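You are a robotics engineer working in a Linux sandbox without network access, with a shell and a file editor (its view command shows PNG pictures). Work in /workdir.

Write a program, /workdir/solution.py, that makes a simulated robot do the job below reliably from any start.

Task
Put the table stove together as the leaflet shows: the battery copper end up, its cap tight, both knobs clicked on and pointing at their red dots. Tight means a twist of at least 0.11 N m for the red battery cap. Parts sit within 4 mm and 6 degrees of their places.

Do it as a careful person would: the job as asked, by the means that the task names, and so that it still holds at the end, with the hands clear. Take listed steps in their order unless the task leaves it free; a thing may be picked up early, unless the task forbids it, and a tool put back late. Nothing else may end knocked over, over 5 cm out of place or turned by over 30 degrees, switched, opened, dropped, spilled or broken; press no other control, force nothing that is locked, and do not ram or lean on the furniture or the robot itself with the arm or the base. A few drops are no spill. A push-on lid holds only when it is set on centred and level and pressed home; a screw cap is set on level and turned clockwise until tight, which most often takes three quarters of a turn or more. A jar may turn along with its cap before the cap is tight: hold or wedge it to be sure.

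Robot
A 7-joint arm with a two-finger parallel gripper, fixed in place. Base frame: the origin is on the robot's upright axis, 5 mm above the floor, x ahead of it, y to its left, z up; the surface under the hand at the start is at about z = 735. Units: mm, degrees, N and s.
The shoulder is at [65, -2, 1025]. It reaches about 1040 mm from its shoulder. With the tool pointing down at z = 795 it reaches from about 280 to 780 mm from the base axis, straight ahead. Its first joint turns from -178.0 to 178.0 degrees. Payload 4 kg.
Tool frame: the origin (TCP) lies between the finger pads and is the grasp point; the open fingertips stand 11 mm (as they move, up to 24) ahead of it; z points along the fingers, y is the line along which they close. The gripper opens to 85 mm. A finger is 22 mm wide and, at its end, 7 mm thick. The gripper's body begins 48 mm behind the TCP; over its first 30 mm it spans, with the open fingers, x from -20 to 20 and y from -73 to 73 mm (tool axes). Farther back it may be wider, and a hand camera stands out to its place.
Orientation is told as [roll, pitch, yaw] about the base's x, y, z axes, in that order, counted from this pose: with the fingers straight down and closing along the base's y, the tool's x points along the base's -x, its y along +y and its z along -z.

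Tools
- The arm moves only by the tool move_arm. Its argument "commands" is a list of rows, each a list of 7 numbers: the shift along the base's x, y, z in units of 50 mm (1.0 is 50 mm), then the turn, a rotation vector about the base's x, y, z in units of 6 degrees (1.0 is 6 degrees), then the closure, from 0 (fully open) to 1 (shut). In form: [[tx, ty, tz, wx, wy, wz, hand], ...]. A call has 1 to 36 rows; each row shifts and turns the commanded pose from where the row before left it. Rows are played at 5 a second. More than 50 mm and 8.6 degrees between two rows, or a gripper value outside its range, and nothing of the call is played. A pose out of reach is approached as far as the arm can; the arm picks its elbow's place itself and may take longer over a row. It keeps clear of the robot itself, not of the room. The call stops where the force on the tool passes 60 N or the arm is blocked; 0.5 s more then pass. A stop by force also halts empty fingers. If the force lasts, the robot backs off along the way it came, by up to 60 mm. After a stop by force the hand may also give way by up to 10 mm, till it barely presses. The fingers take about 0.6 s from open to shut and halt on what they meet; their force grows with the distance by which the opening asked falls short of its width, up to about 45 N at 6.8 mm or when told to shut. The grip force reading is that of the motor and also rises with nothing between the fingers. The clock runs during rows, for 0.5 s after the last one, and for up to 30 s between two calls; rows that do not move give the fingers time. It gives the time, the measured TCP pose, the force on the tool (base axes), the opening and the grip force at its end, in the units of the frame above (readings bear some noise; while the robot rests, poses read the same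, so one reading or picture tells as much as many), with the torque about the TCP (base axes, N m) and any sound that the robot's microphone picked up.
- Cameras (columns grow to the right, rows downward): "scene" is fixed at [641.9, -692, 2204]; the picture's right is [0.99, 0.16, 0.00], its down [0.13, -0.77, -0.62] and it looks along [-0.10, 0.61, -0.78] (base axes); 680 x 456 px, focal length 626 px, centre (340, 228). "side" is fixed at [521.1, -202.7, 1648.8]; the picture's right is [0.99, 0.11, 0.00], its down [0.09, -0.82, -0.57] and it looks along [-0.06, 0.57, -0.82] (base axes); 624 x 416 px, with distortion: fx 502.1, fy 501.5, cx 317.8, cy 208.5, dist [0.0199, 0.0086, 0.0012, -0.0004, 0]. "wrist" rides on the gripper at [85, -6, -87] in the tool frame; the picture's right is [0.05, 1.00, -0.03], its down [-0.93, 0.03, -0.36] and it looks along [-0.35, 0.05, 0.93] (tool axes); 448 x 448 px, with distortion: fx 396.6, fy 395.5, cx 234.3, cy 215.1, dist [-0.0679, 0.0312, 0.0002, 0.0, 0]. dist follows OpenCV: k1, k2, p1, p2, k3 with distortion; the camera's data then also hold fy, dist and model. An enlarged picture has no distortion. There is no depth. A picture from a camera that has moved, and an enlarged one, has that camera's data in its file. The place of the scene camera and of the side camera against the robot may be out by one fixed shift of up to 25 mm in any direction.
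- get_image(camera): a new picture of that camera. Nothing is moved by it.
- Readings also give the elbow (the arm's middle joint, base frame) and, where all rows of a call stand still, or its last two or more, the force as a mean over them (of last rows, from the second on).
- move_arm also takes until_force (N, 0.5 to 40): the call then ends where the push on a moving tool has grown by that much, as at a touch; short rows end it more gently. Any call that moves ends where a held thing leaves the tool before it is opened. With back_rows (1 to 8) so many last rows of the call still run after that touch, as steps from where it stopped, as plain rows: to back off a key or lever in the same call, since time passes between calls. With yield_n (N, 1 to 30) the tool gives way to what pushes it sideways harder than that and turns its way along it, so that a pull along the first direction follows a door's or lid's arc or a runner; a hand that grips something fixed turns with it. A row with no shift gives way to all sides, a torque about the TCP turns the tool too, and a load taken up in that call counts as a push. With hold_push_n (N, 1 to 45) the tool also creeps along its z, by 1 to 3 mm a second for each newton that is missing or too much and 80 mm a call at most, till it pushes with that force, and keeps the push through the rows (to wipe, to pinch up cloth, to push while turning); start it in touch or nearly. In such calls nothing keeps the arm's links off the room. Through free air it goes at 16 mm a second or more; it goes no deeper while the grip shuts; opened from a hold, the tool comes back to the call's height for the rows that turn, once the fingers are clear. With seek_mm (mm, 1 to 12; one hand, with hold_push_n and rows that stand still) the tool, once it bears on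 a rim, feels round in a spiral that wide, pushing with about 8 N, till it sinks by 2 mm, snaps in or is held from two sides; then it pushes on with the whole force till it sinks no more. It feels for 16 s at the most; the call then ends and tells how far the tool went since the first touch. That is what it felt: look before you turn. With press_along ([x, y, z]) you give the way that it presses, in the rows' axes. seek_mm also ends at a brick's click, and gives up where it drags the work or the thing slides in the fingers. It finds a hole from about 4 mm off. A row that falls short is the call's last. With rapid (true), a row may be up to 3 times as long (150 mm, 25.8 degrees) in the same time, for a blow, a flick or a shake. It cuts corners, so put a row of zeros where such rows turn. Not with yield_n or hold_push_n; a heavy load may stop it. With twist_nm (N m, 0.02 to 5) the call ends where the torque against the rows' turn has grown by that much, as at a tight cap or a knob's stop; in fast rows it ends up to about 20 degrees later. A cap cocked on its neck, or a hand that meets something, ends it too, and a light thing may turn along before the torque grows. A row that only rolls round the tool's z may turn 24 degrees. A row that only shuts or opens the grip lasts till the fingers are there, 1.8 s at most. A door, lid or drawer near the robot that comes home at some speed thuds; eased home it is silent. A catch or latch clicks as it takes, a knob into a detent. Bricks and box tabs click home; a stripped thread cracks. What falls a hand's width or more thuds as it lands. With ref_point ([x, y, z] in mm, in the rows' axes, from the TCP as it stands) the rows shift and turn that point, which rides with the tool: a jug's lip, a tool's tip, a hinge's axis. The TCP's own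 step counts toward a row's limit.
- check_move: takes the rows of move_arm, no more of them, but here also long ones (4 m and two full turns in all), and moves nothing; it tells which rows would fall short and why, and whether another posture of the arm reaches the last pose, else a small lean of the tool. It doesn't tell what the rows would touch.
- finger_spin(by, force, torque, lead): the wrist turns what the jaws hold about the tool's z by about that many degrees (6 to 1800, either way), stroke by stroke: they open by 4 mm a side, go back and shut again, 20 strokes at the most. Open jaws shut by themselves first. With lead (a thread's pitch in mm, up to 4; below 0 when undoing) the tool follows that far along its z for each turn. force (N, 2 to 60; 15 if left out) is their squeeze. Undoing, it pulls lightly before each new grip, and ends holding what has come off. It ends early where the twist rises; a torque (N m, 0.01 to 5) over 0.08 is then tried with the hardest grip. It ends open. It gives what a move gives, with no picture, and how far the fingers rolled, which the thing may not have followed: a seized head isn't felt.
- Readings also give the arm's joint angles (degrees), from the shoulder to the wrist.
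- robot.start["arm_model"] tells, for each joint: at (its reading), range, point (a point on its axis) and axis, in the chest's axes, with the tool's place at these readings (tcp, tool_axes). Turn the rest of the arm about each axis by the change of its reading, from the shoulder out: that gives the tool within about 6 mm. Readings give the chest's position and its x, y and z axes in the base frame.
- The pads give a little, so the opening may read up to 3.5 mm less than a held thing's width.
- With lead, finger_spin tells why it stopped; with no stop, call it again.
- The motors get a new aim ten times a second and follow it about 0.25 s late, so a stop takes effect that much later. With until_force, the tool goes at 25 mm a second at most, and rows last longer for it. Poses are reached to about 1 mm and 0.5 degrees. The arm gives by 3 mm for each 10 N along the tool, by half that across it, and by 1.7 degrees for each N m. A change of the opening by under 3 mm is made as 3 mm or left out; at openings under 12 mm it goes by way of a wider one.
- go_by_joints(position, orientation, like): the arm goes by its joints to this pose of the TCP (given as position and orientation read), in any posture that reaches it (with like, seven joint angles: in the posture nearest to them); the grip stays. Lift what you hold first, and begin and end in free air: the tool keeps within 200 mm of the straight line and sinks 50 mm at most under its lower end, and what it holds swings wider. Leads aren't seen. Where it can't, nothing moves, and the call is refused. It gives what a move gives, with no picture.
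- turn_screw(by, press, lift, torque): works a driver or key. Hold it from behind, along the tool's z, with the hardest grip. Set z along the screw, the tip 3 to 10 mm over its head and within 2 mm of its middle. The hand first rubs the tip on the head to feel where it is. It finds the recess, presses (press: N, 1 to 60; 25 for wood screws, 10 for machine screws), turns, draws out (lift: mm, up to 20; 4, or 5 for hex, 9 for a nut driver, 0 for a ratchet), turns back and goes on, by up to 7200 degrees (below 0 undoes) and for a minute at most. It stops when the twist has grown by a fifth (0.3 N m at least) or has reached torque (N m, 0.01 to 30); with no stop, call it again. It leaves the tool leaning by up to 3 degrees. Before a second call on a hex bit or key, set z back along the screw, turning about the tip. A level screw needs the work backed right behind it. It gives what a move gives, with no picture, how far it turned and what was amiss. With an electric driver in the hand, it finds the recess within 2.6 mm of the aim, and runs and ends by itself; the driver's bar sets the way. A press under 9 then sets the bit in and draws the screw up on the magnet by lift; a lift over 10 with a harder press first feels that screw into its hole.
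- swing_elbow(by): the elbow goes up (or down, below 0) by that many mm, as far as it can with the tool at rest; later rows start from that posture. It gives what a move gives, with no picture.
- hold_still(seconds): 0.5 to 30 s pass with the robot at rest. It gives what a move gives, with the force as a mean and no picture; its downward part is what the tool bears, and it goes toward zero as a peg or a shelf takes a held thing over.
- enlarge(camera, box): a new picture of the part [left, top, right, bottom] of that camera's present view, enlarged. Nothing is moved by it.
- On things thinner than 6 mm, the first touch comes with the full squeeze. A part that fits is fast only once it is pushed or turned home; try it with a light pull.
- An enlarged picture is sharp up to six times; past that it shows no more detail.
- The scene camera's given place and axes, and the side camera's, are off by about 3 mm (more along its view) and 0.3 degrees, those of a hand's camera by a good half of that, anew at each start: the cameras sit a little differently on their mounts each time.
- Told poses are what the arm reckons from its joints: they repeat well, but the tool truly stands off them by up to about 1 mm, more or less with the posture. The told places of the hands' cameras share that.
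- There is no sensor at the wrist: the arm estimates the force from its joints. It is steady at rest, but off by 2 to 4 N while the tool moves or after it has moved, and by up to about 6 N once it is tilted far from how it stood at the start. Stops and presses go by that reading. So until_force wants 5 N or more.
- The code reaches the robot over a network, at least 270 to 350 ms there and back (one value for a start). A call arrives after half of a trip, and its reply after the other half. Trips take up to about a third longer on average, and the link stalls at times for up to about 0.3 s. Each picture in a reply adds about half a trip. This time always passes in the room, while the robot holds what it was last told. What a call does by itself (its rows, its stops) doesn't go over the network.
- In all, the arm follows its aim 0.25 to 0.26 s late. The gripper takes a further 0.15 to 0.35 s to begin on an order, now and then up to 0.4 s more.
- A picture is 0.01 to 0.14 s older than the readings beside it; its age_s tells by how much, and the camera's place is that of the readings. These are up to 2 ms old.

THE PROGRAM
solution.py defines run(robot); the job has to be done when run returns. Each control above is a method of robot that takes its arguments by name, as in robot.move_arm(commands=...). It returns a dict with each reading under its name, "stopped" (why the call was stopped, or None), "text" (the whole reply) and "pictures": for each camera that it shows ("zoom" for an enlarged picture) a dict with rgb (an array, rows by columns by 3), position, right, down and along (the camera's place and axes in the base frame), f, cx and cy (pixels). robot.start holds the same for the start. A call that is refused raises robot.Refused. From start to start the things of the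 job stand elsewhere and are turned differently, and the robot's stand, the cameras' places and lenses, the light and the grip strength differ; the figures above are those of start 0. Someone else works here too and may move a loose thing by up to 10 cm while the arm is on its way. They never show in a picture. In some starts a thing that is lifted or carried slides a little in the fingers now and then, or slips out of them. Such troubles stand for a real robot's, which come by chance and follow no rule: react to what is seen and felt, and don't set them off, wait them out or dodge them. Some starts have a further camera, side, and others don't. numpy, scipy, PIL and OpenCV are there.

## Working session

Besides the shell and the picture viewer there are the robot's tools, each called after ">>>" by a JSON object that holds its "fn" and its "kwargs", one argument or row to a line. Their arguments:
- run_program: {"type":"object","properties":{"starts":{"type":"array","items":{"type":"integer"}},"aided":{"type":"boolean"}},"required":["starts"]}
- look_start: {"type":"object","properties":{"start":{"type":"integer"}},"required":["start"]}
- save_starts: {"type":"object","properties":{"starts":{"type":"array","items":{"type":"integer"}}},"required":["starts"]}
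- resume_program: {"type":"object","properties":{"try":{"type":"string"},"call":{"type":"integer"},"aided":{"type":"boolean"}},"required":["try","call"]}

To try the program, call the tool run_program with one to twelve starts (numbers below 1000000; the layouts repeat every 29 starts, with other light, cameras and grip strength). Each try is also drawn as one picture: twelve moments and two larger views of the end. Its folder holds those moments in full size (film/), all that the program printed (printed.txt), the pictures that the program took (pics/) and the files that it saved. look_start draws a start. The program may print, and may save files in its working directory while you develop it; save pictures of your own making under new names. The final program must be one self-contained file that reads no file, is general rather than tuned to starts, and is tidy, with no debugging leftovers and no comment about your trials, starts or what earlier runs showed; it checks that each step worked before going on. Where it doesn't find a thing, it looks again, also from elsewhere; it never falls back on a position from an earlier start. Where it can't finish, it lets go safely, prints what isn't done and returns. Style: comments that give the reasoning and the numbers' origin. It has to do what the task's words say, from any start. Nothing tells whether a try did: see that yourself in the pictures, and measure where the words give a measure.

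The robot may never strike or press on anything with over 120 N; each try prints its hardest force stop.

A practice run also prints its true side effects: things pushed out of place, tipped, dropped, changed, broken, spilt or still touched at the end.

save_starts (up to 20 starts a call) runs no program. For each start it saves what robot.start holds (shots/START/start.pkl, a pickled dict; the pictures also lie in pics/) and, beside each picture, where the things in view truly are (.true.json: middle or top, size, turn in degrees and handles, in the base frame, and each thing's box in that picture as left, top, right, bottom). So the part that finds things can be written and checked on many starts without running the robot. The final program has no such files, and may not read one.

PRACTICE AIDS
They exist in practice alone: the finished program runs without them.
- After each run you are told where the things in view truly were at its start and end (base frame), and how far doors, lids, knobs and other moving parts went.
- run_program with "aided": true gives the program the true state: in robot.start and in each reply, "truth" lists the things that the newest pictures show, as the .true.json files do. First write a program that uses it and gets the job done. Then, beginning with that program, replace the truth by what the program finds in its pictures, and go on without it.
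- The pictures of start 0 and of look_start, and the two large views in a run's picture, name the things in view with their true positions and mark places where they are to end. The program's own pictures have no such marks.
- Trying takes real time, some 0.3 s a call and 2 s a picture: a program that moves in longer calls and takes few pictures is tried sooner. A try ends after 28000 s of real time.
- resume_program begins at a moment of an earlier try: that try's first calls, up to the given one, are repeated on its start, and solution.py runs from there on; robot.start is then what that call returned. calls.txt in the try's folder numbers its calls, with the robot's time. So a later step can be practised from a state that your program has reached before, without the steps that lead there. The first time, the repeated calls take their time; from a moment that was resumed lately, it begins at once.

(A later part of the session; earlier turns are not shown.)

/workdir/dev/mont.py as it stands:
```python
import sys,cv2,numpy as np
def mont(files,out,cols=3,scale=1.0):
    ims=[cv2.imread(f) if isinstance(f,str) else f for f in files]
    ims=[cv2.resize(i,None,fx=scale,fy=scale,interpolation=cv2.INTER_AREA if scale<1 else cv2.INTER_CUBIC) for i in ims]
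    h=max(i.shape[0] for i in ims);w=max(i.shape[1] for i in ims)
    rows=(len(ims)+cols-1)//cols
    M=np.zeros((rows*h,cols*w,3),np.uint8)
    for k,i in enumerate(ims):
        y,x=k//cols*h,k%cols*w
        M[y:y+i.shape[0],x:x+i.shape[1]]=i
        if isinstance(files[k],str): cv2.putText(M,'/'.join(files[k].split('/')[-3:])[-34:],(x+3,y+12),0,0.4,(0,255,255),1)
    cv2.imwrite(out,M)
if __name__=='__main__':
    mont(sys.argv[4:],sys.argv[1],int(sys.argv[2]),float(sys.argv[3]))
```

View /tmp/a.png

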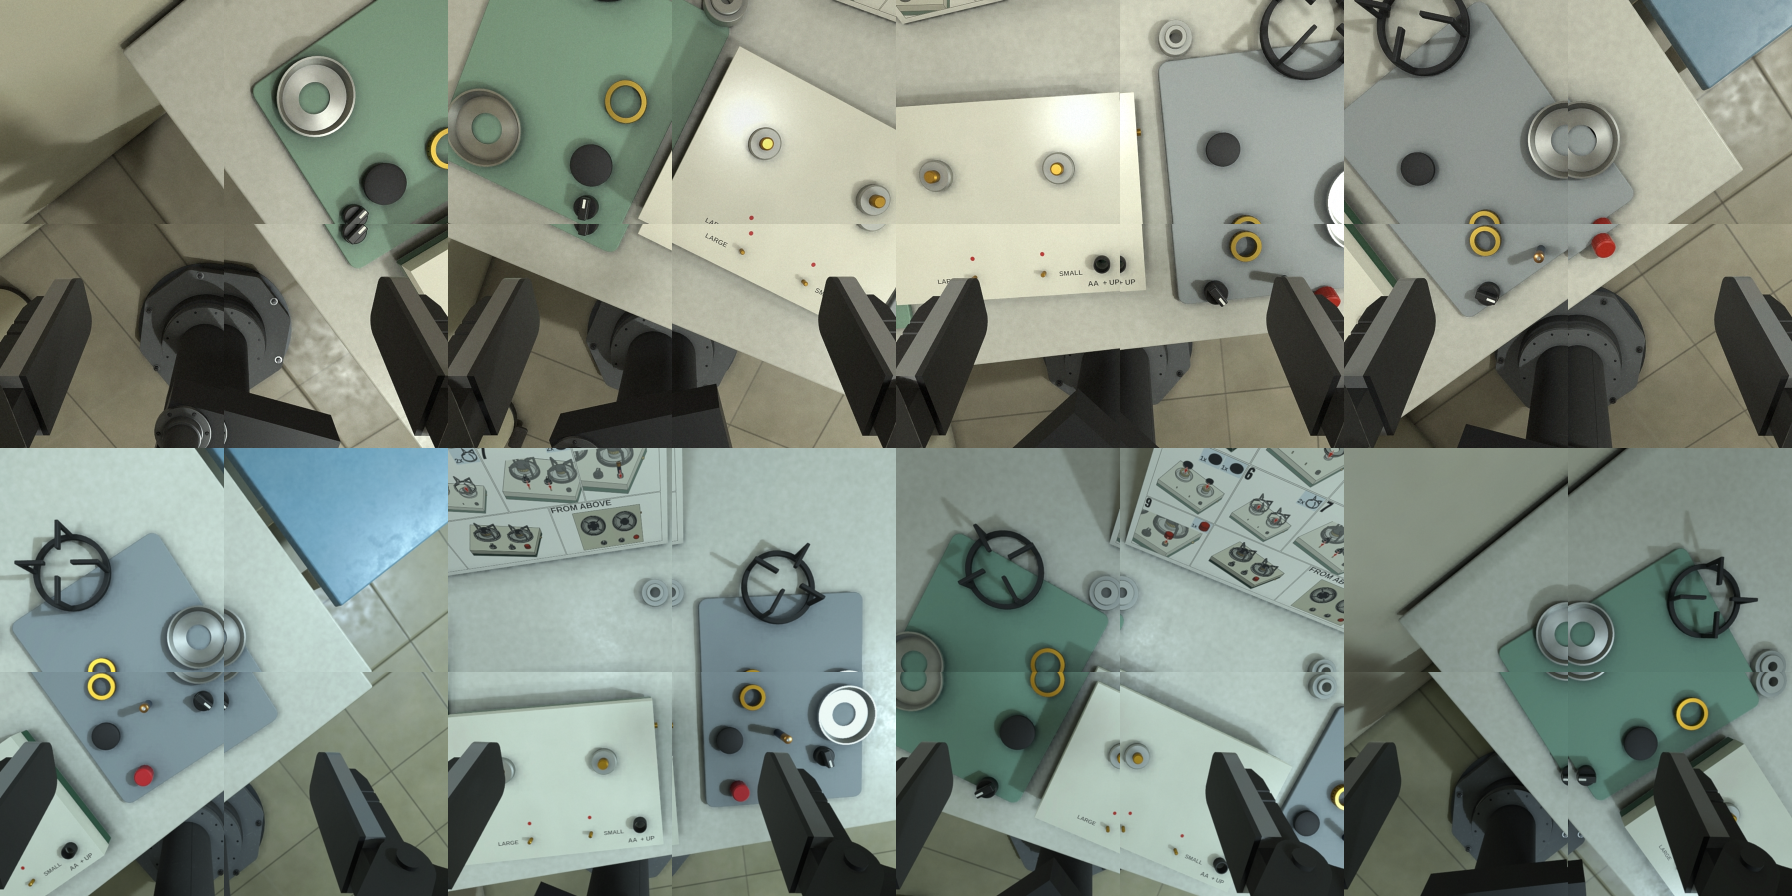

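View /tmp/b.png

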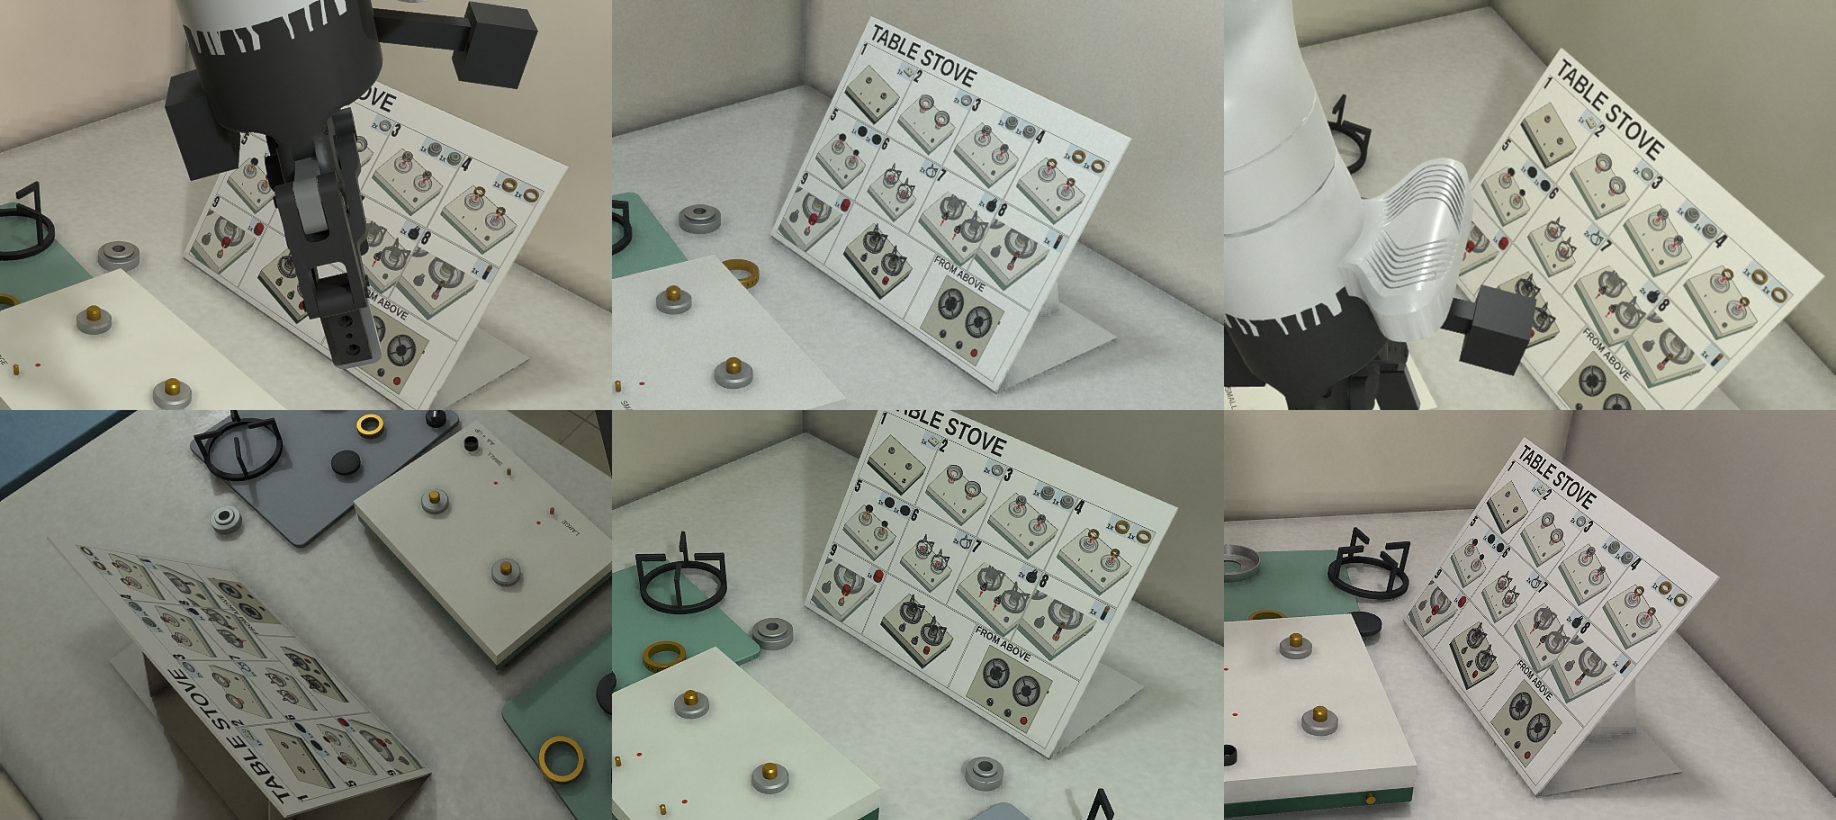

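```bash
cd /workdir; python3 - <<'E'
import json,pickle,numpy as np,os
from scipy.spatial.transform import Rotation as Rot
np.set_printoptions(precision=2,suppress=True,linewidth=200)
for s in sorted(int(x) for x in os.listdir('shots')):
    d=pickle.load(open(f'shots/{s}/start.pkl','rb')); c=d['pictures']['wrist']
    R=Rot.from_euler('xyz',d['orientation'],degrees=True).as_matrix()@np.diag([-1.,1,-1])
    p=R.T@(c['position']-d['position']); al=R.T@c['along']; ri=R.T@c['right']
    v=d['position']-c['position']; z=v@c['along']
    print(s,p.round(0),'pitch %.0f side %.0f roll %.0f'%(np.degrees(np.arcsin(-al[0])),np.degrees(np.arcsin(al[1])),np.degrees(np.arcsin(ri[0]))),'f %.0f'%c['f'],'tcp px %.0f %.0f'%(c['cx']+c['f']*(v@c['right'])/z,c['cy']+c['f']*(v@c['down'])/z),c.get('model'),c.get('dist')[:2])
E
```

```text
0 [ 85.  -6. -86.] pitch 21 side 3 roll 3 f 397 tcp px 234 391 radial [-0.07  0.03]
1 [ 79.  -4. -80.] pitch 21 side -3 roll -4 f 418 tcp px 278 413 radial [-0.04  0.01]
2 [ 81.  -1. -80.] pitch 28 side -4 roll -0 f 405 tcp px 256 356 radial [-0.04  0.01]
3 [ 74.   5. -80.] pitch 21 side -0 roll 4 f 395 tcp px 188 385 radial [-0.07  0.01]
4 [ 79.  -2. -83.] pitch 29 side 3 roll 2 f 400 tcp px 193 326 radial [-0.09  0.03]
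5 [ 82.  -4. -81.] pitch 29 side -1 roll 0 f 389 tcp px 243 340 radial [-0.07  0.01]
6 [ 75.   0. -82.] pitch 25 side -2 roll -6 f 419 tcp px 257 356 radial [-0.07  0.01]
7 [ 73.  -5. -80.] pitch 29 side -3 roll 2 f 404 tcp px 267 319 radial [-0.07  0.02]
8 [ 75.  -4. -84.] pitch 26 side 1 roll 5 f 406 tcp px 216 342 radial [-0.05  0.01]
9 [ 81.  -3. -86.] pitch 28 side -2 roll -4 f 384 tcp px 251 335 radial [-0.03  0.  ]
10 [ 80.  -4. -82.] pitch 23 side -2 roll -6 f 371 tcp px 259 366 radial [-0.08  0.02]
11 [ 78.  -5. -85.] pitch 27 side -0 roll 3 f 421 tcp px 238 346 radial [-0.05  0.01]
12 [ 82.  -6. -85.] pitch 21 side -0 roll 0 f 434 tcp px 251 418 radial [-0.07  0.01]
13 [ 82.   2. -86.] pitch 27 side 2 roll 2 f 381 tcp px 196 341 radial [-0.06 -0.02]
14 [ 81.  -1. -80.] pitch 30 side 3 roll 1 f 422 tcp px 206 338 radial [-0.04  0.01]
15 [ 80.  -6. -86.] pitch 22 side 3 roll -1 f 409 tcp px 229 380 radial [-0.02 -0.01]
16 [ 79.   0. -86.] pitch 23 side -4 roll -1 f 408 tcp px 261 361 radial [-0.03  0.02]
17 [ 79.   1. -79.] pitch 28 side 3 roll -0 f 355 tcp px 210 327 radial [-0.08  0.02]
18 [ 76.  -6. -84.] pitch 22 side -0 roll -4 f 385 tcp px 255 361 radial [-0.09  0.02]
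19 [ 76.  -5. -81.] pitch 23 side 3 roll -1 f 353 tcp px 232 349 radial [-0.05  0.03]
20 [ 76.   1. -82.] pitch 26 side -2 roll -4 f 396 tcp px 240 349 radial [-0.07  0.02]
21 [ 84.   5. -84.] pitch 25 side -3 roll -4 f 354 tcp px 239 357 radial [-0.09  0.03]
22 [ 80.  -2. -82.] pitch 23 side -0 roll 0 f 373 tcp px 237 369 radial [-0.05  0.01]
23 [ 75.   2. -81.] pitch 30 side 4 roll 5 f 397 tcp px 186 314 radial [-0.06  0.01]
24 [ 80.  -4. -85.] pitch 25 side 3 roll -2 f 379 tcp px 238 346 radial [-0.02  0.01]
25 [ 78.  -1. -86.] pitch 28 side 3 roll 0 f 409 tcp px 212 320 radial [-0.03 -0.01]
26 [ 72.  -1. -79.] pitch 25 side -2 roll -5 f 435 tcp px 252 343 radial [-0.05 -0.  ]
27 [ 79.  -4. -84.] pitch 30 side 4 roll -1 f 362 tcp px 222 306 radial [-0.03  0.01]
28 [ 76.   3. -83.] pitch 23 side 0 roll -2 f 420 tcp px 222 374 radial [-0.04  0.01]
29 [ 78.  -0. -83.] pitch 24 side -3 roll -7 f 398 tcp px 270 366 radial [-0.04  0.01]
30 [ 74.   0. -81.] pitch 24 side 2 roll 2 f 389 tcp px 212 356 radial [-0.02 -0.01]
31 [ 80.  -2. -80.] pitch 30 side -1 roll -1 f 411 tcp px 237 327 radial [-0.06  0.  ]
58 [ 80.  -4. -83.] pitch 30 side 3 roll 5 f 390 tcp px 223 323 radial [-0.08  0.01]
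59 [ 81.   3. -80.] pitch 24 side 0 roll -5 f 380 tcp px 224 388 radial [-0.02 -0.01]
```

```bash
cd /workdir
cat > dev/p1_math.py <<'E'
import itertools
from dataclasses import dataclass, field

import cv2
import numpy as np
from numpy.lib.stride_tricks import sliding_window_view
from scipy.spatial.transform import Rotation

# ---------------------------------------------------------------- geometry
# Millimetres and degrees throughout; a pose is a 4 x 4 matrix.

X, Y, Z = np.eye(3)
norm = np.linalg.norm


def unit(v):
    return v / np.maximum(norm(v, axis=-1, keepdims=True), 1e-12)


def wrap(degrees):
    return (degrees + 180) % 360 - 180


def heading(v):
    return np.degrees(np.arctan2(v[1], v[0]))


def angle_between(a, b):
    return np.degrees(np.arccos(np.clip(unit(a) @ unit(b), -1, 1)))


def shift(v):
    pose = np.eye(4)
    pose[:3, 3] = v
    return pose


def turn(vector, about=(0, 0, 0)):
    """The turn by a rotation vector (degrees) about a point."""
    pose = np.eye(4)
    pose[:3, :3] = cv2.Rodrigues(np.radians(np.asarray(vector, float)))[0]
    pose[:3, 3] = about - pose[:3, :3] @ about
    return pose


def turn_vector(pose):
    return Rotation.from_matrix(pose[:3, :3]).as_rotvec(degrees=True)


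def swing(a, b, about=(0, 0, 0)):
    """The shortest turn that takes direction a to direction b."""
    axis = np.cross(a, b)
    if norm(axis) < 1e-9:
        axis = np.cross(a, X if abs(a[0]) < 0.9 else Y)
    return turn(unit(axis) * angle_between(a, b), about)


def inverse(pose):
    out = np.eye(4)
    out[:3, :3] = pose[:3, :3].T
    out[:3, 3] = -pose[:3, :3].T @ pose[:3, 3]
    return out


def apply(pose, points):
    return np.asarray(points, float) @ pose[:3, :3].T + pose[:3, 3]


def origin(pose):
    return pose[:3, 3]


def axis_of(pose):
    return pose[:3, 2]


def tilt_of(pose):
    return angle_between(axis_of(pose), Z)


def ramp(value, zero, one):
    return np.clip((value - zero) / (one - zero), 0, 1)


E
cat > dev/p2_solids.py <<'E'
# ---------------------------------------------------------------- solids
# A solid tells which of its edges and surface spots face an eye, which
# points it hides from that eye, and how far points are from it.

DARK, BRASS, RED, GREY = range(4)
RAY_START = 0.25    # a sight line begins this far off its own surface


class Lathe:
    """A solid of revolution; the (r, z) outline runs anticlockwise."""

    def __init__(self, colour, outline, at=(0, 0), smooth=()):
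        self.colour = colour
        self.at = np.array([*at, 0.0])
        self.a = np.array(outline, float)
        self.b = np.roll(self.a, -1, axis=0)
        self.normal = unit(self.b - self.a)[:, ::-1] * [1, -1]
        self.rims = np.array([p for k, p in enumerate(self.a) if p[0] > 0 and k not in smooth])
        self.faces = (self.a[:, 0] > 0) | (self.b[:, 0] > 0)

    @staticmethod
    def circles(rims, step):
        counts = np.maximum(2 * np.pi * rims[:, 0] / step, 8).astype(int)
        phi = np.concatenate([(np.arange(n) + 0.4 * k) * 2 * np.pi / n for k, n in enumerate(counts)])
        r, z = np.repeat(rims, counts, axis=0).T
        cos, sin = np.cos(phi), np.sin(phi)
        return np.c_[r * cos, r * sin, z], np.c_[-sin, cos, 0 * z]

    def edges(self, eye, step):
        """Points and tangents on the rims, and on the flanks where sight lines graze."""
        eye = eye - self.at
        points, tangents = ([part] for part in self.circles(self.rims, step))
        off_axis, towards = np.hypot(*eye[:2]), np.arctan2(eye[1], eye[0])
        for a, b, (nr, nz) in zip(self.a[self.faces], self.b[self.faces], self.normal[self.faces]):
            count, graze = int(norm(b - a) / step), nr * a[0] - nz * (eye[2] - a[1])
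            if count and abs(graze) < abs(nr) * off_axis:
                for phi in towards + np.array([-1, 1]) * np.arccos(graze / (nr * off_axis)):
                    plane = np.array([[np.cos(phi), np.sin(phi), 0], Z])
                    points.append((a + np.outer((np.arange(count) + 0.5) / count, b - a)) @ plane)
                    tangents.append(np.tile(unit(b - a) @ plane, (count, 1)))
        return np.vstack(points) + self.at, np.vstack(tangents)

    def spots(self, step):
        broad = self.faces & (norm(self.b - self.a, axis=1) > 2.2)
        return self.circles((self.a + self.b)[broad] / 2, step)[0] + self.at

    def hides(self, eye, points):
        p, d = (points - self.at).T, unit(eye - points).T
        a, b, normal = (v[self.faces].T[:, :, None] for v in (self.a, self.b, self.normal))
        # Each face lies on nr * r + nz * z = const: a quadratic along the sight line.
        k0, k1 = normal[0] * a[0] + normal[1] * (a[1] - p[2]), -normal[1] * d[2]
        qa = normal[0] ** 2 * (d[0] ** 2 + d[1] ** 2) - k1 ** 2
        qb = normal[0] ** 2 * (p[0] * d[0] + p[1] * d[1]) - k0 * k1
        qc = normal[0] ** 2 * (p[0] ** 2 + p[1] ** 2) - k0 ** 2
        square = qb ** 2 - qa * qc
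        hidden = np.zeros(len(points), bool)
        for sign in (-1, 1):
            t = (sign * np.sqrt(np.maximum(square, 0)) - qb) / np.where(qa == 0, 1e-12, qa)
            r, z = np.hypot(p[0] + t * d[0], p[1] + t * d[1]) - a[0], p[2] + t * d[2] - a[1]
            along = (r * (b[0] - a[0]) + z * (b[1] - a[1])) / ((b - a) ** 2).sum(0)
            on_face = (abs(r * normal[0] + z * normal[1]) < 1e-3) & (along > 0) & (along < 1)
            hidden |= (on_face & (t > RAY_START)).any(0)
        return hidden

    def distance(self, points):
        """To the enclosing cylinder; negative inside."""
        p = points - self.at
        low, high = self.a[:, 1].min(), self.a[:, 1].max()
        beyond = np.stack([np.hypot(p[..., 0], p[..., 1]) - self.a[:, 0].max(),
                           np.maximum(low - p[..., 2], p[..., 2] - high)], -1)
        return norm(np.maximum(beyond, 0), axis=-1) + np.minimum(beyond.max(-1), 0)


class Box:
    """A cuboid between two corners, turned about the z axis."""

    def __init__(self, colour, low, high, yaw=0):
        self.colour = colour
        self.low, self.high = np.minimum(low, high) * 1.0, np.maximum(low, high) * 1.0
        self.axes = turn(Z * yaw)[:3, :3]

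    def _ticks(self, axis, step):
        count = int(round((self.high - self.low)[axis] / step))
        return self.low[axis] + (np.arange(count) + 0.5) / max(count, 1) * (self.high - self.low)[axis]

    def _grid(self, step, running):
        lines = [self._ticks(k, step) if k in running else (self.low[k], self.high[k]) for k in range(3)]
        return np.stack(np.meshgrid(*lines), -1).reshape(-1, 3) @ self.axes.T

    def edges(self, eye, step):
        points = [self._grid(step, [k]) for k in range(3)]
        return np.vstack(points), np.repeat(self.axes.T, [len(p) for p in points], axis=0)

    def spots(self, step):
        return np.vstack([self._grid(step, pair) for pair in ((0, 1), (0, 2), (1, 2))])

    def corners(self):
        return self._grid(1, [])

    def hides(self, eye, points):
        p, d = points @ self.axes, unit(eye - points) @ self.axes
        d = np.where(d == 0, 1e-12, d)
        t0, t1 = (self.low - p) / d, (self.high - p) / d
        enter, leave = np.minimum(t0, t1).max(1), np.maximum(t0, t1).min(1)
        return (leave > np.maximum(enter, 0) + RAY_START) & (enter < norm(eye - points, axis=1))

    def distance(self, points):
        p = points @ self.axes
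        beyond = np.maximum(self.low - p, p - self.high)
        return norm(np.maximum(beyond, 0), axis=-1) + np.minimum(beyond.max(-1), 0)


def hidden_by(solids, eye, points):
    hidden = np.zeros(len(points), bool)
    for solid in solids:
        hidden |= solid.hides(eye, points)
    return hidden


E
cat > dev/g_core.py <<'E'
# offline geometry measuring
import pickle,sys
sys.path.insert(0,'/workdir/dev')
from mont import mont
exec(open('/workdir/dev/p1_math.py').read()); exec(open('/workdir/dev/p2_solids.py').read())
from scipy.optimize import least_squares
np.set_printoptions(precision=2,suppress=True,linewidth=200)
class V:
    def __init__(s,pic):
        s.rgb=pic['rgb']; s.f=pic['f']; s.c=np.array([pic['cx'],pic['cy']])-0.5
        s.told=shift(pic['position']); u,_,vt=np.linalg.svd(np.c_[pic['right'],pic['down'],pic['along']]); s.told[:3,:3]=u@vt
        s.pose=s.told
        im=cv2.GaussianBlur(s.rgb.astype(np.float32),(0,0),0.9)
        s.gx=cv2.Sobel(im,-1,1,0)/8; s.gy=cv2.Sobel(im,-1,0,1)/8
    def proj(s,P,pose=None):
        q=apply(inverse(s.pose if pose is None else pose),P); return q[...,:2]/q[...,2:]*s.f+s.c
    def measure(s,uv,n,sig):
        d=np.arange(-int(2.5*sig)-2,int(2.5*sig)+2.1,0.5)
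        t=n[:,::-1]*[1,-1]; gn=0;gt=0
        for o in(-2,0,2):
            m=(uv[:,None]+d[None,:,None]*n[:,None]+o*t[:,None]).astype(np.float32)
            gx=cv2.remap(s.gx,m,None,cv2.INTER_CUBIC);gy=cv2.remap(s.gy,m,None,cv2.INTER_CUBIC)
            gn=gn+gx*n[:,None,:1]+gy*n[:,None,1:]; gt=gt+gx*t[:,None,:1]+gy*t[:,None,1:]
        G=norm(gn,axis=2)/3; Gt=norm(gt,axis=2)/3
        a,b,c=G[:,:-2],G[:,1:-1],G[:,2:]
        pk=(b>a)&(b>=c)&(b>1.5)&(Gt[:,1:-1]<0.4*b)
        off=d[1:-1]+0.25*(a-c)/np.minimum(a-2*b+c,-1e-6)
        w=pk*b/(b+3)*np.exp(-np.minimum(off**2/2/sig**2,50)); k=w.argmax(1); i=np.arange(len(uv))
        return np.where(w[i,k]>0,off[i,k],0),w[i,k]
def visible(solids,pose,v,step):
    eye=apply(inverse(pose),origin(v.pose))
    E=[s.edges(eye,step) for s in solids]; P=np.vstack([e[0] for e in E]);T=np.vstack([e[1] for e in E])
    ok=~hidden_by(solids,eye,P); uv=v.proj(apply(pose,P)); ok&=(uv>3).all(1)&(uv<np.array(v.rgb.shape[1::-1])-4).all(1)
    return P,T,ok
def draw(solids,pose,v,step=1.0,k=2,gam=0.7):
    im=cv2.resize((255*(v.rgb[:,:,::-1]/255.)**gam).astype(np.uint8),None,fx=k,fy=k,interpolation=cv2.INTER_CUBIC)
    P,T,ok=visible(solids,pose,v,step)
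    for u in v.proj(apply(pose,P[ok])): cv2.circle(im,tuple(int(round(x*16)) for x in (u+.5)*k-.5),16,(255,0,255),-1,cv2.LINE_AA,4)
    return im
def fixm(x): return shift(x[:3])@turn(x[3:6])
def gfit(build,x,free,views,sigs,step=0.7,prior=0.02):
    """build(x)-> list per view of (solids,pose,campose). Points are tied to parameters by nearest neighbours."""
    from scipy.spatial import cKDTree
    x=dict(x)
    for sg in sigs:
        B=build(x); Bd={k:build({**x,k:x[k]+0.01}) for k in free}; J=[];R=[];W=[]
        for i,v in enumerate(views):
            so,po,v.pose=B[i]
            P,T,ok=visible(so,po,v,step); P=P[ok];T=T[ok]
            if len(P)==0: continue
            uv=v.proj(apply(po,P)); t=unit(v.proj(apply(po,P+0.01*T))-uv); n=t[:,::-1]*[1,-1]
            ppm=v.f/norm(apply(po,P).mean(0)-origin(v.pose))
            off,w=v.measure(uv,n,max(sg*ppm,1.0)); cols=[]
            eye=apply(inverse(po),origin(v.pose))
            for k in free:
                s2,p2,c2=Bd[k][i]
                P2=np.vstack([s.edges(eye,step)[0] for s in s2]); dd,j=cKDTree(P2).query(P); P2=np.where(dd[:,None]<0.03,P2[j],P)
                cols.append(((v.proj(apply(p2,P2),c2)-uv)*n).sum(1)/0.01/ppm)
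            J.append(np.array(cols).T);R.append(off/ppm);W.append(w)
        J=np.vstack(J);R=np.hstack(R);W=np.hstack(W)
        d=np.linalg.solve(J.T@(J*W[:,None])+prior*np.eye(len(free)),J.T@(W*R))
        for k,e in zip(free,d): x[k]+=e
    return x,W.mean(),np.sqrt((W*R*R).sum()/W.sum())
def show(x): print({k:round(float(v),2) for k,v in x.items()})
E
cat > dev/g1.py <<'E'
from g_core import *
L=pickle.load(open('/workdir/runs/004_start0/log.pkl','rb'))
obs=[]
for l in L[:24]:
    if l['tag'] in('spL','spS'):
        v=V(l['zoom']); r=v.rgb.astype(float); m=(r[...,0]-r[...,1])/(r.sum(2)+1); m=m>m.max()/2.6
        yy,xx=np.nonzero(m); obs.append((l['tag']=='spS',v,np.array([xx.mean(),yy.mean()])))
def res(x): return np.r_[np.hstack([v.proj(x[6+3*k:9+3*k],v.told@fixm(x))-uv for k,v,uv in obs])/5.5/0.2,x[:3]/2,x[3:6]/0.2]
s=least_squares(res,np.r_[np.zeros(6),310,420,790,380,360,790]); print(s.x,s.fun*0.2)
S=shift([391,444,735])@turn(Z*-42)
print(apply(inverse(S),s.x[6:].reshape(2,3)),heading(s.x[9:]-s.x[6:9]))
E
cd dev; python3 g1.py
```

```text
[  0.84   0.04  -0.13   0.07  -0.01  -0.01 319.68 431.23 795.99 385.48 371.41 796.03] [ 0.18  0.25  0.1   0.09 -0.1  -0.01 -0.25 -0.03 -0.   -0.04  0.08 -0.    0.18 -0.2  -0.16 -0.06  0.08  0.   -0.01  0.07 -0.01 -0.01]
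[[-44.46 -57.22  60.99]
 [ 44.47 -57.63  61.03]] -42.26848697864909
```

```bash
cd /workdir/dev; cat > g2.py <<'E'
from g_core import *
L=pickle.load(open('/workdir/runs/004_start0/log.pkl','rb'))
views=[V(l['zoom']) for l in L[:24]]
x=dict(x=391,y=444,z=796,yaw=-42.27,c0=.84,c1=0,c2=-.13,c3=.07,c4=0,c5=0,bx=72,by=32,br=18.5,bh=8,bc=2,jr=7.6,jh=19.5,jc=2,sx=44.5,sy=-80,sr=2.9,sh=11,sc=1,wx=118,wy=-70,wr=11,wi=9,wh=14,dy=-57.4,dr=2.7,hx=150,hy=110)
def build(x):
    g=type('g',(),x); so=[Box(GREY,(-g.hx,-g.hy,-1),(g.hx,g.hy,0))]
    for sg in(-1,1):
        so+=[Lathe(GREY,[(0,0),(g.br,0),(g.br,g.bh-g.bc),(g.br-g.bc,g.bh),(0,g.bh)],(sg*g.bx,g.by)),
             Lathe(BRASS,[(0,g.bh),(g.jr,g.bh),(g.jr,g.jh-g.jc),(g.jr-g.jc,g.jh),(0,g.jh)],(sg*g.bx,g.by)),
             Lathe(BRASS,[(0,0),(g.sr,0),(g.sr,g.sh-g.sc),(g.sr-g.sc,g.sh),(0,g.sh)],(sg*g.sx,g.sy)),
             Lathe(RED,[(0,0),(g.dr,0),(0,.05)],(sg*g.sx,g.dy))]
    so.append(Lathe(DARK,[(g.wi,0),(g.wr,0),(g.wr,g.wh),(g.wi,g.wh)],(g.wx,g.wy)))
    po=shift([g.x,g.y,g.z])@turn(Z*g.yaw); F=fixm([x[f'c{i}'] for i in range(6)])
    return [(so,po,v.told@F) for v in views]
# coarse places from colour blobs
S=build(x)[0][1]
def tri(tag,f):
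    A=0;b=0
    for l,v in zip(L,views):
        if l['tag']==tag:
            m=f(v.rgb.astype(float)); m=cv2.morphologyEx(m.astype(np.uint8),cv2.MORPH_OPEN,np.ones((13,13)))
            yy,xx=np.nonzero(m); d=unit(v.told[:3,:3]@np.r_[(np.array([xx.mean(),yy.mean()])-v.c)/v.f,1]); M=np.eye(3)-np.outer(d,d);A=A+M;b=b+M@origin(v.told)
    return apply(inverse(S),np.linalg.solve(A,b))
br=lambda r:(r[...,1]-r[...,2])/(r[...,1]+1)>0.35
a,b,c,d,e=tri('jetL',br),tri('jetS',br),tri('spL',br),tri('spS',br),tri('well',lambda r:r.max(2)<70)
print(a,b,c,d,e); x.update(bx=b[0],by=b[1],sy=c[1],wx=e[0],wy=e[1])
free=[k for k in x if k not in('dy','c2','hx','hy')]
x,w,r=gfit(build,x,['hx','hy'],views,[4,2,1],1.0)
x,w,r=gfit(build,x,free,views,[1,1,.7,.7,.5,.5,.3,.3,.2],1.0);x,w,r=gfit(build,x,['hx','hy'],views,[1,1],1.0); show(x);print(w,r)
B=build(x); mont([draw(*B[i][:2],views[i]) for i in (0,2,10,5,13,11)],'/tmp/a.png',3,0.6)
E
time python3 g2.py
```

```text
[-73.5   28.17  16.31] [73.77 28.21 16.71] [-44.02 -81.61   6.75] [ 44.42 -81.51   6.99] [118.23 -73.98   7.1 ]
{'x': 390.91, 'y': 443.53, 'z': 795.83, 'yaw': -41.84, 'c0': -0.08, 'c1': 0.42, 'c2': -0.13, 'c3': 0.14, 'c4': 0.11, 'c5': -0.35, 'bx': 74.1, 'by': 28.67, 'br': 19.17, 'bh': 9.5, 'bc': 2.13, 'jr': 7.48, 'jh': 20.78, 'jc': 1.83, 'sx': 44.49, 'sy': -81.54, 'sr': 2.71, 'sh': 9.75, 'sc': 0.17, 'wx': 118.44, 'wy': -73.83, 'wr': 9.99, 'wi': 8.52, 'wh': 11.99, 'dy': -57.4, 'dr': 2.31, 'hx': 151.87, 'hy': 111.92}
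0.79867009891895 0.31012757954199915
real	0m15.465s
user	0m16.515s
sys	0m0.176s
```

View /tmp/a.png

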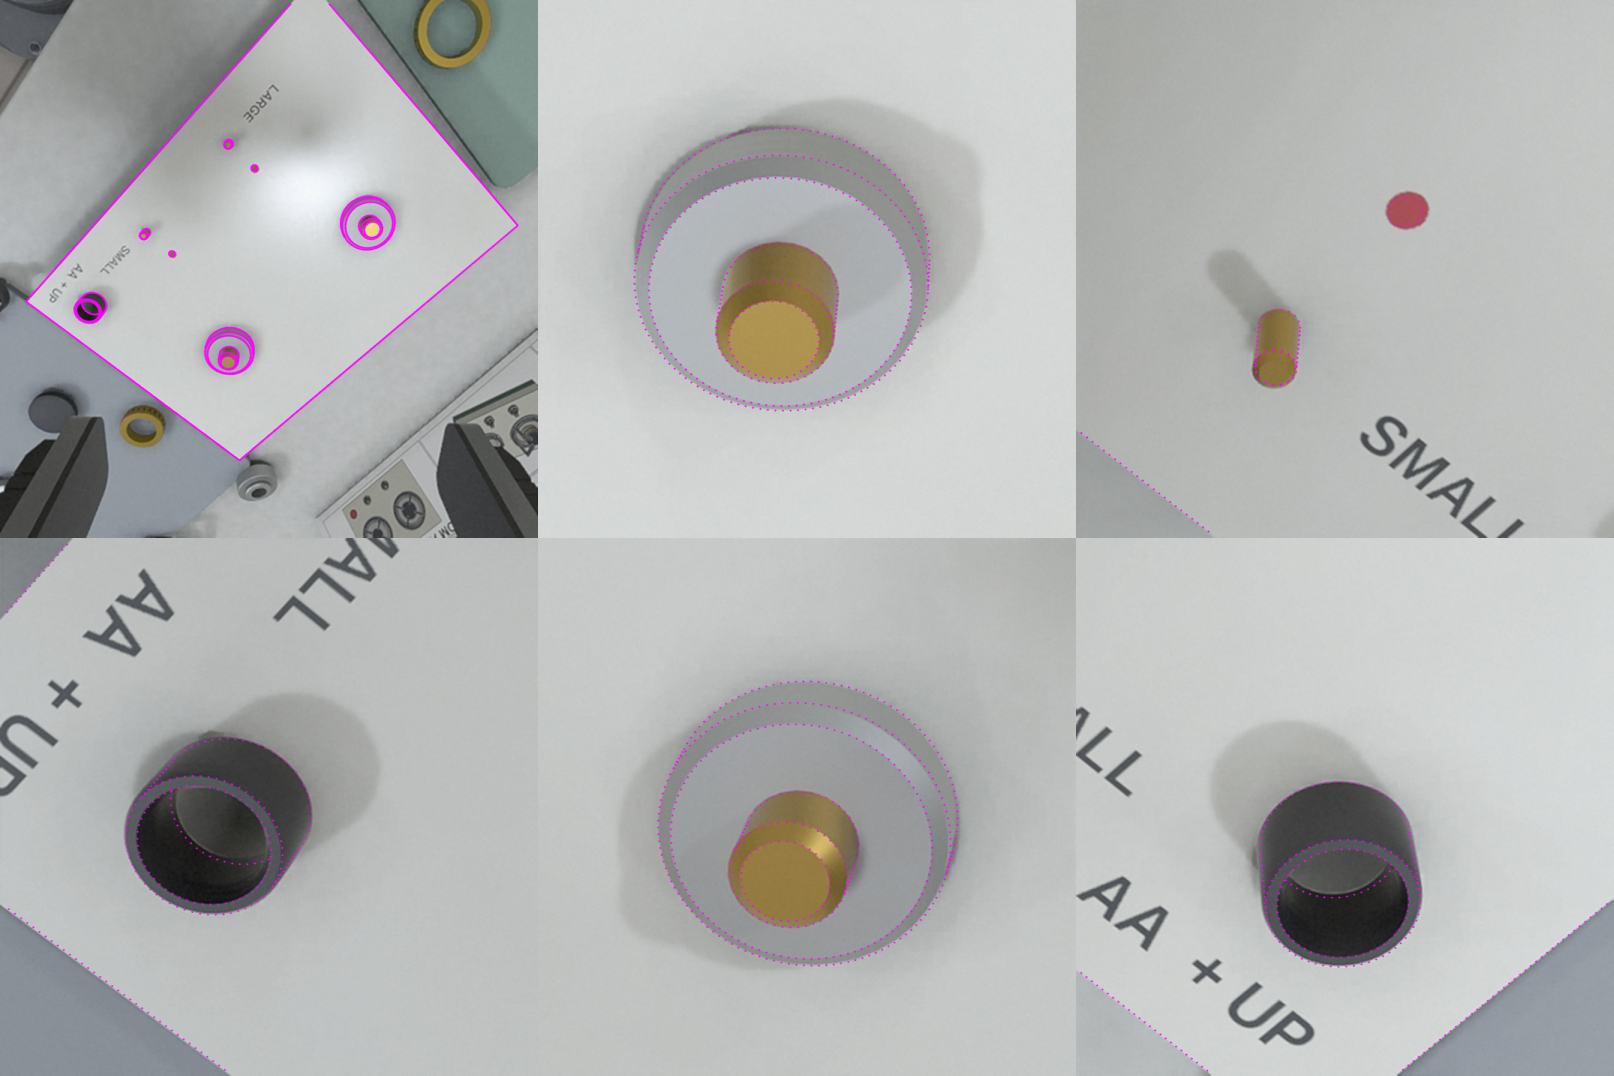

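```bash
cd /workdir/dev; cat > g2.py <<'E'
from g_core import *
L=pickle.load(open('/workdir/runs/004_start0/log.pkl','rb'))
views=[V(l['zoom']) for l in L[:24]]
x=dict(x=390.9,y=443.5,z=795.83,yaw=-42,bx=74.1,by=28.5,br=19,bh=9.5,bc=2,bd=2,jr=7.5,jh=20.8,jc=1.9,jd=1.9,sx=44.5,sy=-81.5,sr=2.8,sh=11,sc=1,sd=1,wx=118.4,wy=-73.9,wr=10.3,wi=8.6,wf=7.6,wz=1,wh=12,dy=-57.4,dr=2.6,hx=151.9,hy=111.9)
for i in range(4):
    for j in range(6): x[f'c{i}{j}']=0.5*(j==0)
def build(x):
    g=type('g',(),x); so=[Box(GREY,(-g.hx,-g.hy,-1),(g.hx,g.hy,0))]
    for sg in(-1,1):
        so+=[Lathe(GREY,[(0,0),(g.br,0),(g.br,g.bh-g.bd),(g.br-g.bc,g.bh),(0,g.bh)],(sg*g.bx,g.by)),
             Lathe(BRASS,[(0,g.bh),(g.jr,g.bh),(g.jr,g.jh-g.jd),(g.jr-g.jc,g.jh),(0,g.jh)],(sg*g.bx,g.by)),
             Lathe(BRASS,[(0,0),(g.sr,0),(g.sr,g.sh-g.sd),(g.sr-g.sc,g.sh),(0,g.sh)],(sg*g.sx,g.sy)),
             Lathe(RED,[(0,0),(g.dr,0),(0,.05)],(sg*g.sx,g.dy))]
    so.append(Lathe(DARK,[(g.wi,g.wz),(g.wr,0),(g.wr,g.wh),(g.wi,g.wh)],(g.wx,g.wy)))
    po=shift([g.x,g.y,g.z])@turn(Z*g.yaw)
    return [(so,po,v.told@fixm([x[f'c{k//6}{i}'] for i in range(6)])) for k,v in enumerate(views)]
cs=[k for k in x if k[0]=='c' and k[2] in '015']
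x['wz']=2.5
x,w,r=gfit(build,x,cs,views,[.7,.5,.3],1.0)
free=[k for k in x if k not in('x','y','z','yaw','bx','hx','hy') and not(k[0]=='c' and k[2] in '34')]
x,w,r=gfit(build,x,free,views,[.5,.5,.3,.3,.2,.2,.2],1.0); show(x);print(w,r)
E
python3 g2.py &
cat > g3.py <<'E'
from g_core import *
L=pickle.load(open('/workdir/runs/004_start0/log.pkl','rb'))
T=pickle.load(open('/workdir/runs/005_start29/log.pkl','rb'))[0]['truth']
def bowl(g): return [Lathe(GREY,[(g.ri,0),(g.rb,0),(g.ro,g.h),(g.rt,g.h),(g.rf,g.t),(g.ri,g.t)])]
def head(g): return [Lathe(GREY,[(g.ri,0),(g.r,0),(g.r,g.h1-g.c1),(g.r-g.c1,g.h1),(g.r2,g.h1),(g.r2,g.h-g.c2),(g.r2-g.c2,g.h),(g.ri,g.h)])]
def ring(g): return [Lathe(BRASS,[(g.ri,g.c0),(g.r,0),(g.r,g.h-g.c),(g.r-g.c,g.h),(g.ri,g.h)])]
def lid(g): return [Lathe(DARK,[(0,0),(g.r1,0),(g.r1,g.h1),(g.r,g.h1),(g.r,g.h-g.c),(g.r-g.c,g.h),(0,g.h)],smooth=(5,))]
def stand(g): return [Lathe(DARK,[(g.ri,0),(g.r,0),(g.r,g.h1),(g.ri,g.h1)])]+[b for a in(0,90,180,270) for b in(Box(DARK,(g.p0,-g.w,g.h1),(g.p1,g.w,g.h),a),Box(DARK,(g.a0,-g.w,g.h2),(g.p1,g.w,g.h),a))]
def bat(g): return [Lathe(DARK,[(0,0),(g.r,0),(g.r,g.h1),(0,g.h1)]),Lathe(BRASS,[(0,g.h1),(g.r,g.h1),(g.r,g.h2),(0,g.h2)]),Lathe(GREY,[(0,g.h2),(g.r2,g.h2),(g.r2,g.h),(0,g.h)])]
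def knob(g): return [Lathe(DARK,[(0,0),(g.r,0),(g.r,g.h1-g.d),(g.r-g.c,g.h1),(0,g.h1)]),Box(DARK,(-g.l,-g.w,g.h1),(g.l,g.w,g.hb)),Box(GREY,(g.m0,-g.mw,g.h-.01),(g.m1,g.mw,g.h))]
def cap(g): return [Lathe(RED,[(0,0),(g.r0,0),(g.r0,g.h0),(g.r,g.h0),(g.r,g.h-g.d),(g.r-g.c,g.h),(0,g.h)])]
S={1:(bowl,dict(ri=20,rb=43,ro=49.5,rt=47,rf=41.5,t=2,h=14.2)),
 2:(head,dict(ri=8.3,r=26.8,h1=13.3,c1=.7,r2=19.5,c2=1.2,h=18.4)),
 3:(ring,dict(ri=20.5,c0=0.5,r=26.8,h=11.4,c=.7)),
 4:(lid,dict(r1=19.5,h1=5,r=27.7,h=13.7,c=.8)),
 5:(stand,dict(ri=52,r=59.5,h1=8,p0=52,p1=59.5,w=2.8,h=55.3,h2=48,a0=20)),
 11:(bat,dict(r=6.7,h1=31,h2=46.5,r2=2.6,h=48)),
 12:(knob,dict(r=16.2,h1=13,d=1.8,c=1.8,l=15.5,w=5,h=24.4,hb=24,m0=4,m1=14,mw=1.5)),
 14:(cap,dict(r0=14.9,h0=17,r=14.6,d=1.8,c=1.8,h=20.9))}
S[6]=S[1];S[10]=S[5];S[13]=S[12]
S[7]=(head,{**S[2][1],'r':21,'r2':13.8});S[8]=(ring,{**S[3][1],'r':21,'ri':14.7});S[9]=(lid,{**S[4][1],'r':22,'r1':13.8})
ims=[]
for i in range(1,15):
    fn,sh=S[i]; t=T[i]; views=[V(l['zoom']) for l in L[22+2*i:24+2*i]]
    def build(x):
        g=type('g',(),x); so=fn(g); po=shift([g.X,g.Y,g.Z])@turn([g.tx,g.ty,0])@turn(Z*g.yaw)@shift([0,0,-sh['h']/2])
        return [(so,po,v.told@fixm([.6+k*g.cx,0,0,.07,0,0])) for k,v in enumerate(views)]
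    best=None; pf=['X','Y','Z','cx']+(['tx','ty'] if t['tilt'] else [])+(['yaw'] if fn in(stand,knob) else [])
    for a in (range(0,360,45) if t['tilt'] else [0]):
      for dy in ((0,90,180,270) if fn==knob else [0]):
        x=dict(sh,X=t['centre'][0],Y=t['centre'][1],Z=t['centre'][2],tx=t['tilt']*np.cos(np.radians(a)),ty=t['tilt']*np.sin(np.radians(a)),yaw=t['yaw']+dy,cx=0)
        r=gfit(build,x,pf,views,[1.5,1,1,.7,.7,.5,.5],1.5)
        if best is None or r[1]>best[1]: best=r
    x,w,r=gfit(build,best[0],pf+[k for k in sh if k!='h'],views,[1,.7,.7,.5,.5,.5,.3,.3,.3,.2,.2]); print(t['name'],t['centre'],t['yaw'],round(w,2),round(r,2));show(x)
    B=build(x)
    if i not in(6,10,3,13,4,2): ims+=[draw(*B[k][:2],views[k],step=1.5 if fn in(bowl,stand) else .8,gam=.55) for k in(0,1)]
mont(ims,'/tmp/a.png',4,0.54)
E
python3 g3.py; wait
```

```text
drip bowl [2.0, 669.0, 751.0] -124.0 0.78 0.07
{'ri': 20.09, 'rb': 44.83, 'ro': 49.06, 'rt': 46.52, 'rf': 40.94, 't': 2.76, 'h': 14.2, 'X': 1.92, 'Y': 668.02, 'Z': 751.65, 'tx': 0.0, 'ty': 0.0, 'yaw': -124.0, 'cx': -0.36}
large burner head [321.0, 735.0, 744.0] -135.0 0.72 0.06
{'ri': 8.21, 'r': 26.66, 'h1': 13.59, 'c1': 0.55, 'r2': 19.57, 'c2': 1.18, 'h': 18.4, 'X': 321.68, 'Y': 734.44, 'Z': 743.7, 'tx': 0.0, 'ty': 0.0, 'yaw': -135.0, 'cx': -0.43}
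large flame ring [219.0, 573.0, 750.0] -161.0 0.8 0.05
{'ri': 20.19, 'c0': 0.0, 'r': 26.61, 'h': 11.4, 'c': 0.56, 'X': 218.78, 'Y': 571.85, 'Z': 750.64, 'tx': 0.0, 'ty': 0.0, 'yaw': -161.0, 'cx': -0.22}
large burner lid [115.0, 548.0, 751.0] -47.0 0.64 0.1
{'r1': 19.5, 'h1': 6.19, 'r': 27.42, 'h': 13.7, 'c': 1.12, 'X': 114.65, 'Y': 546.97, 'Z': 751.03, 'tx': 0.0, 'ty': 0.0, 'yaw': -47.0, 'cx': -0.05}
iron pot stand [171.0, 742.0, 772.0] 111.0 0.23 0.2
{'ri': 51.2, 'r': 59.13, 'h1': 7.52, 'p0': 51.22, 'p1': 59.37, 'w': 3.22, 'h': 55.3, 'h2': 48.27, 'a0': 18.5, 'X': 171.51, 'Y': 740.91, 'Z': 773.21, 'tx': 0.0, 'ty': 0.0, 'yaw': 111.08, 'cx': -0.16}
drip bowl [699.0, 192.0, 751.0] -109.0 0.53 0.14
{'ri': 20.3, 'rb': 42.98, 'ro': 49.43, 'rt': 46.96, 'rf': 41.23, 't': 2.63, 'h': 14.2, 'X': 698.6, 'Y': 190.01, 'Z': 750.37, 'tx': 0.0, 'ty': 0.0, 'yaw': -109.0, 'cx': -1.95}
small burner head [654.0, 443.0, 749.0] 157.0 0.71 0.05
{'ri': 8.21, 'r': 20.95, 'h1': 13.61, 'c1': 0.62, 'r2': 13.84, 'c2': 1.19, 'h': 18.4, 'X': 654.01, 'Y': 441.65, 'Z': 749.39, 'tx': -12.38, 'ty': 10.46, 'yaw': 157.0, 'cx': -0.23}
small flame ring [581.0, 329.0, 750.0] 68.0 0.79 0.05
{'ri': 14.53, 'c0': -0.0, 'r': 20.99, 'h': 11.4, 'c': 0.57, 'X': 581.1, 'Y': 327.92, 'Z': 750.31, 'tx': 0.0, 'ty': 0.0, 'yaw': 68.0, 'cx': -0.2}
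small burner lid [564.0, 246.0, 751.0] -76.0 0.66 0.1
{'r1': 13.8, 'h1': 6.03, 'r': 21.7, 'h': 13.7, 'c': 1.02, 'X': 563.83, 'Y': 245.69, 'Z': 751.1, 'tx': 0.0, 'ty': 0.0, 'yaw': -76.0, 'cx': 0.2}
iron pot stand [793.0, 336.0, 769.0] -44.0 0.27 0.2
{'ri': 51.16, 'r': 59.23, 'h1': 7.61, 'p0': 52.94, 'p1': 59.67, 'w': 2.8, 'h': 55.3, 'h2': 48.1, 'a0': 18.64, 'X': 792.68, 'Y': 335.03, 'Z': 770.06, 'tx': -5.36, 'ty': 4.07, 'yaw': -44.48, 'cx': -0.46}
battery [496.0, 167.0, 768.0] -118.0 0.73 0.09
{'r': 6.58, 'h1': 32.32, 'h2': 46.41, 'r2': 2.52, 'h': 48.0, 'X': 495.32, 'Y': 166.62, 'Z': 769.51, 'tx': 0.0, 'ty': 0.0, 'yaw': -118.0, 'cx': 0.08}
stove knob [156.0, 425.0, 747.0] 130.0 0.7 0.08
{'r': 16.26, 'h1': 12.34, 'd': 2.33, 'c': 1.97, 'l': 14.55, 'w': 5.58, 'h': 24.4, 'hb': 22.64, 'm0': 1.78, 'm1': 13.35, 'mw': 1.58, 'X': 156.33, 'Y': 424.54, 'Z': 747.49, 'tx': 0.0, 'ty': 0.0, 'yaw': 220.13, 'cx': -0.25}
stove knob [447.0, 203.0, 756.0] -161.0 0.65 0.07
{'r': 16.24, 'h1': 12.18, 'd': 2.31, 'c': 1.97, 'l': 14.09, 'w': 5.55, 'h': 24.4, 'hb': 23.29, 'm0': 1.77, 'm1': 13.77, 'mw': 1.58, 'X': 446.8, 'Y': 202.02, 'Z': 757.46, 'tx': 0.0, 'ty': 0.0, 'yaw': -70.38, 'cx': -0.1}
red battery cap [609.0, 101.0, 755.0] 139.0 0.72 0.08
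{'r0': 14.58, 'h0': 16.86, 'r': 14.24, 'd': 1.98, 'c': 1.88, 'h': 20.9, 'X': 608.94, 'Y': 100.78, 'Z': 755.66, 'tx': 0.0, 'ty': 0.0, 'yaw': 139.0, 'cx': 0.02}
{'x': 390.9, 'y': 443.5, 'z': 795.83, 'yaw': -42.0, 'bx': 74.1, 'by': 28.71, 'br': 19.19, 'bh': 9.19, 'bc': 2.17, 'bd': 1.74, 'jr': 7.46, 'jh': 20.84, 'jc': 1.78, 'jd': 2.29, 'sx': 44.51, 'sy': -81.55, 'sr': 2.72, 'sh': 10.79, 'sc': 0.61, 'sd': 2.15, 'wx': 118.62, 'wy': -73.94, 'wr': 10.1, 'wi': 9.79, 'wf': 7.6, 'wz': -0.59, 'wh': 10.76, 'dy': -56.78, 'dr': 2.3, 'hx': 151.9, 'hy': 111.9, 'c00': 0.68, 'c01': -0.46, 'c02': -0.05, 'c03': 0.0, 'c04': 0.0, 'c05': -0.14, 'c10': 0.55, 'c11': -0.57, 'c12': 0.24, 'c13': 0.0, 'c14': 0.0, 'c15': -0.23, 'c20': 0.73, 'c21': -0.57, 'c22': 0.17, 'c23': 0.0, 'c24': 0.0, 'c25': -0.22, 'c30': 0.64, 'c31': -0.53, 'c32': -0.42, 'c33': 0.0, 'c34': 0.0, 'c35': -0.24}
0.7065632644129219 0.2587238215914034
```

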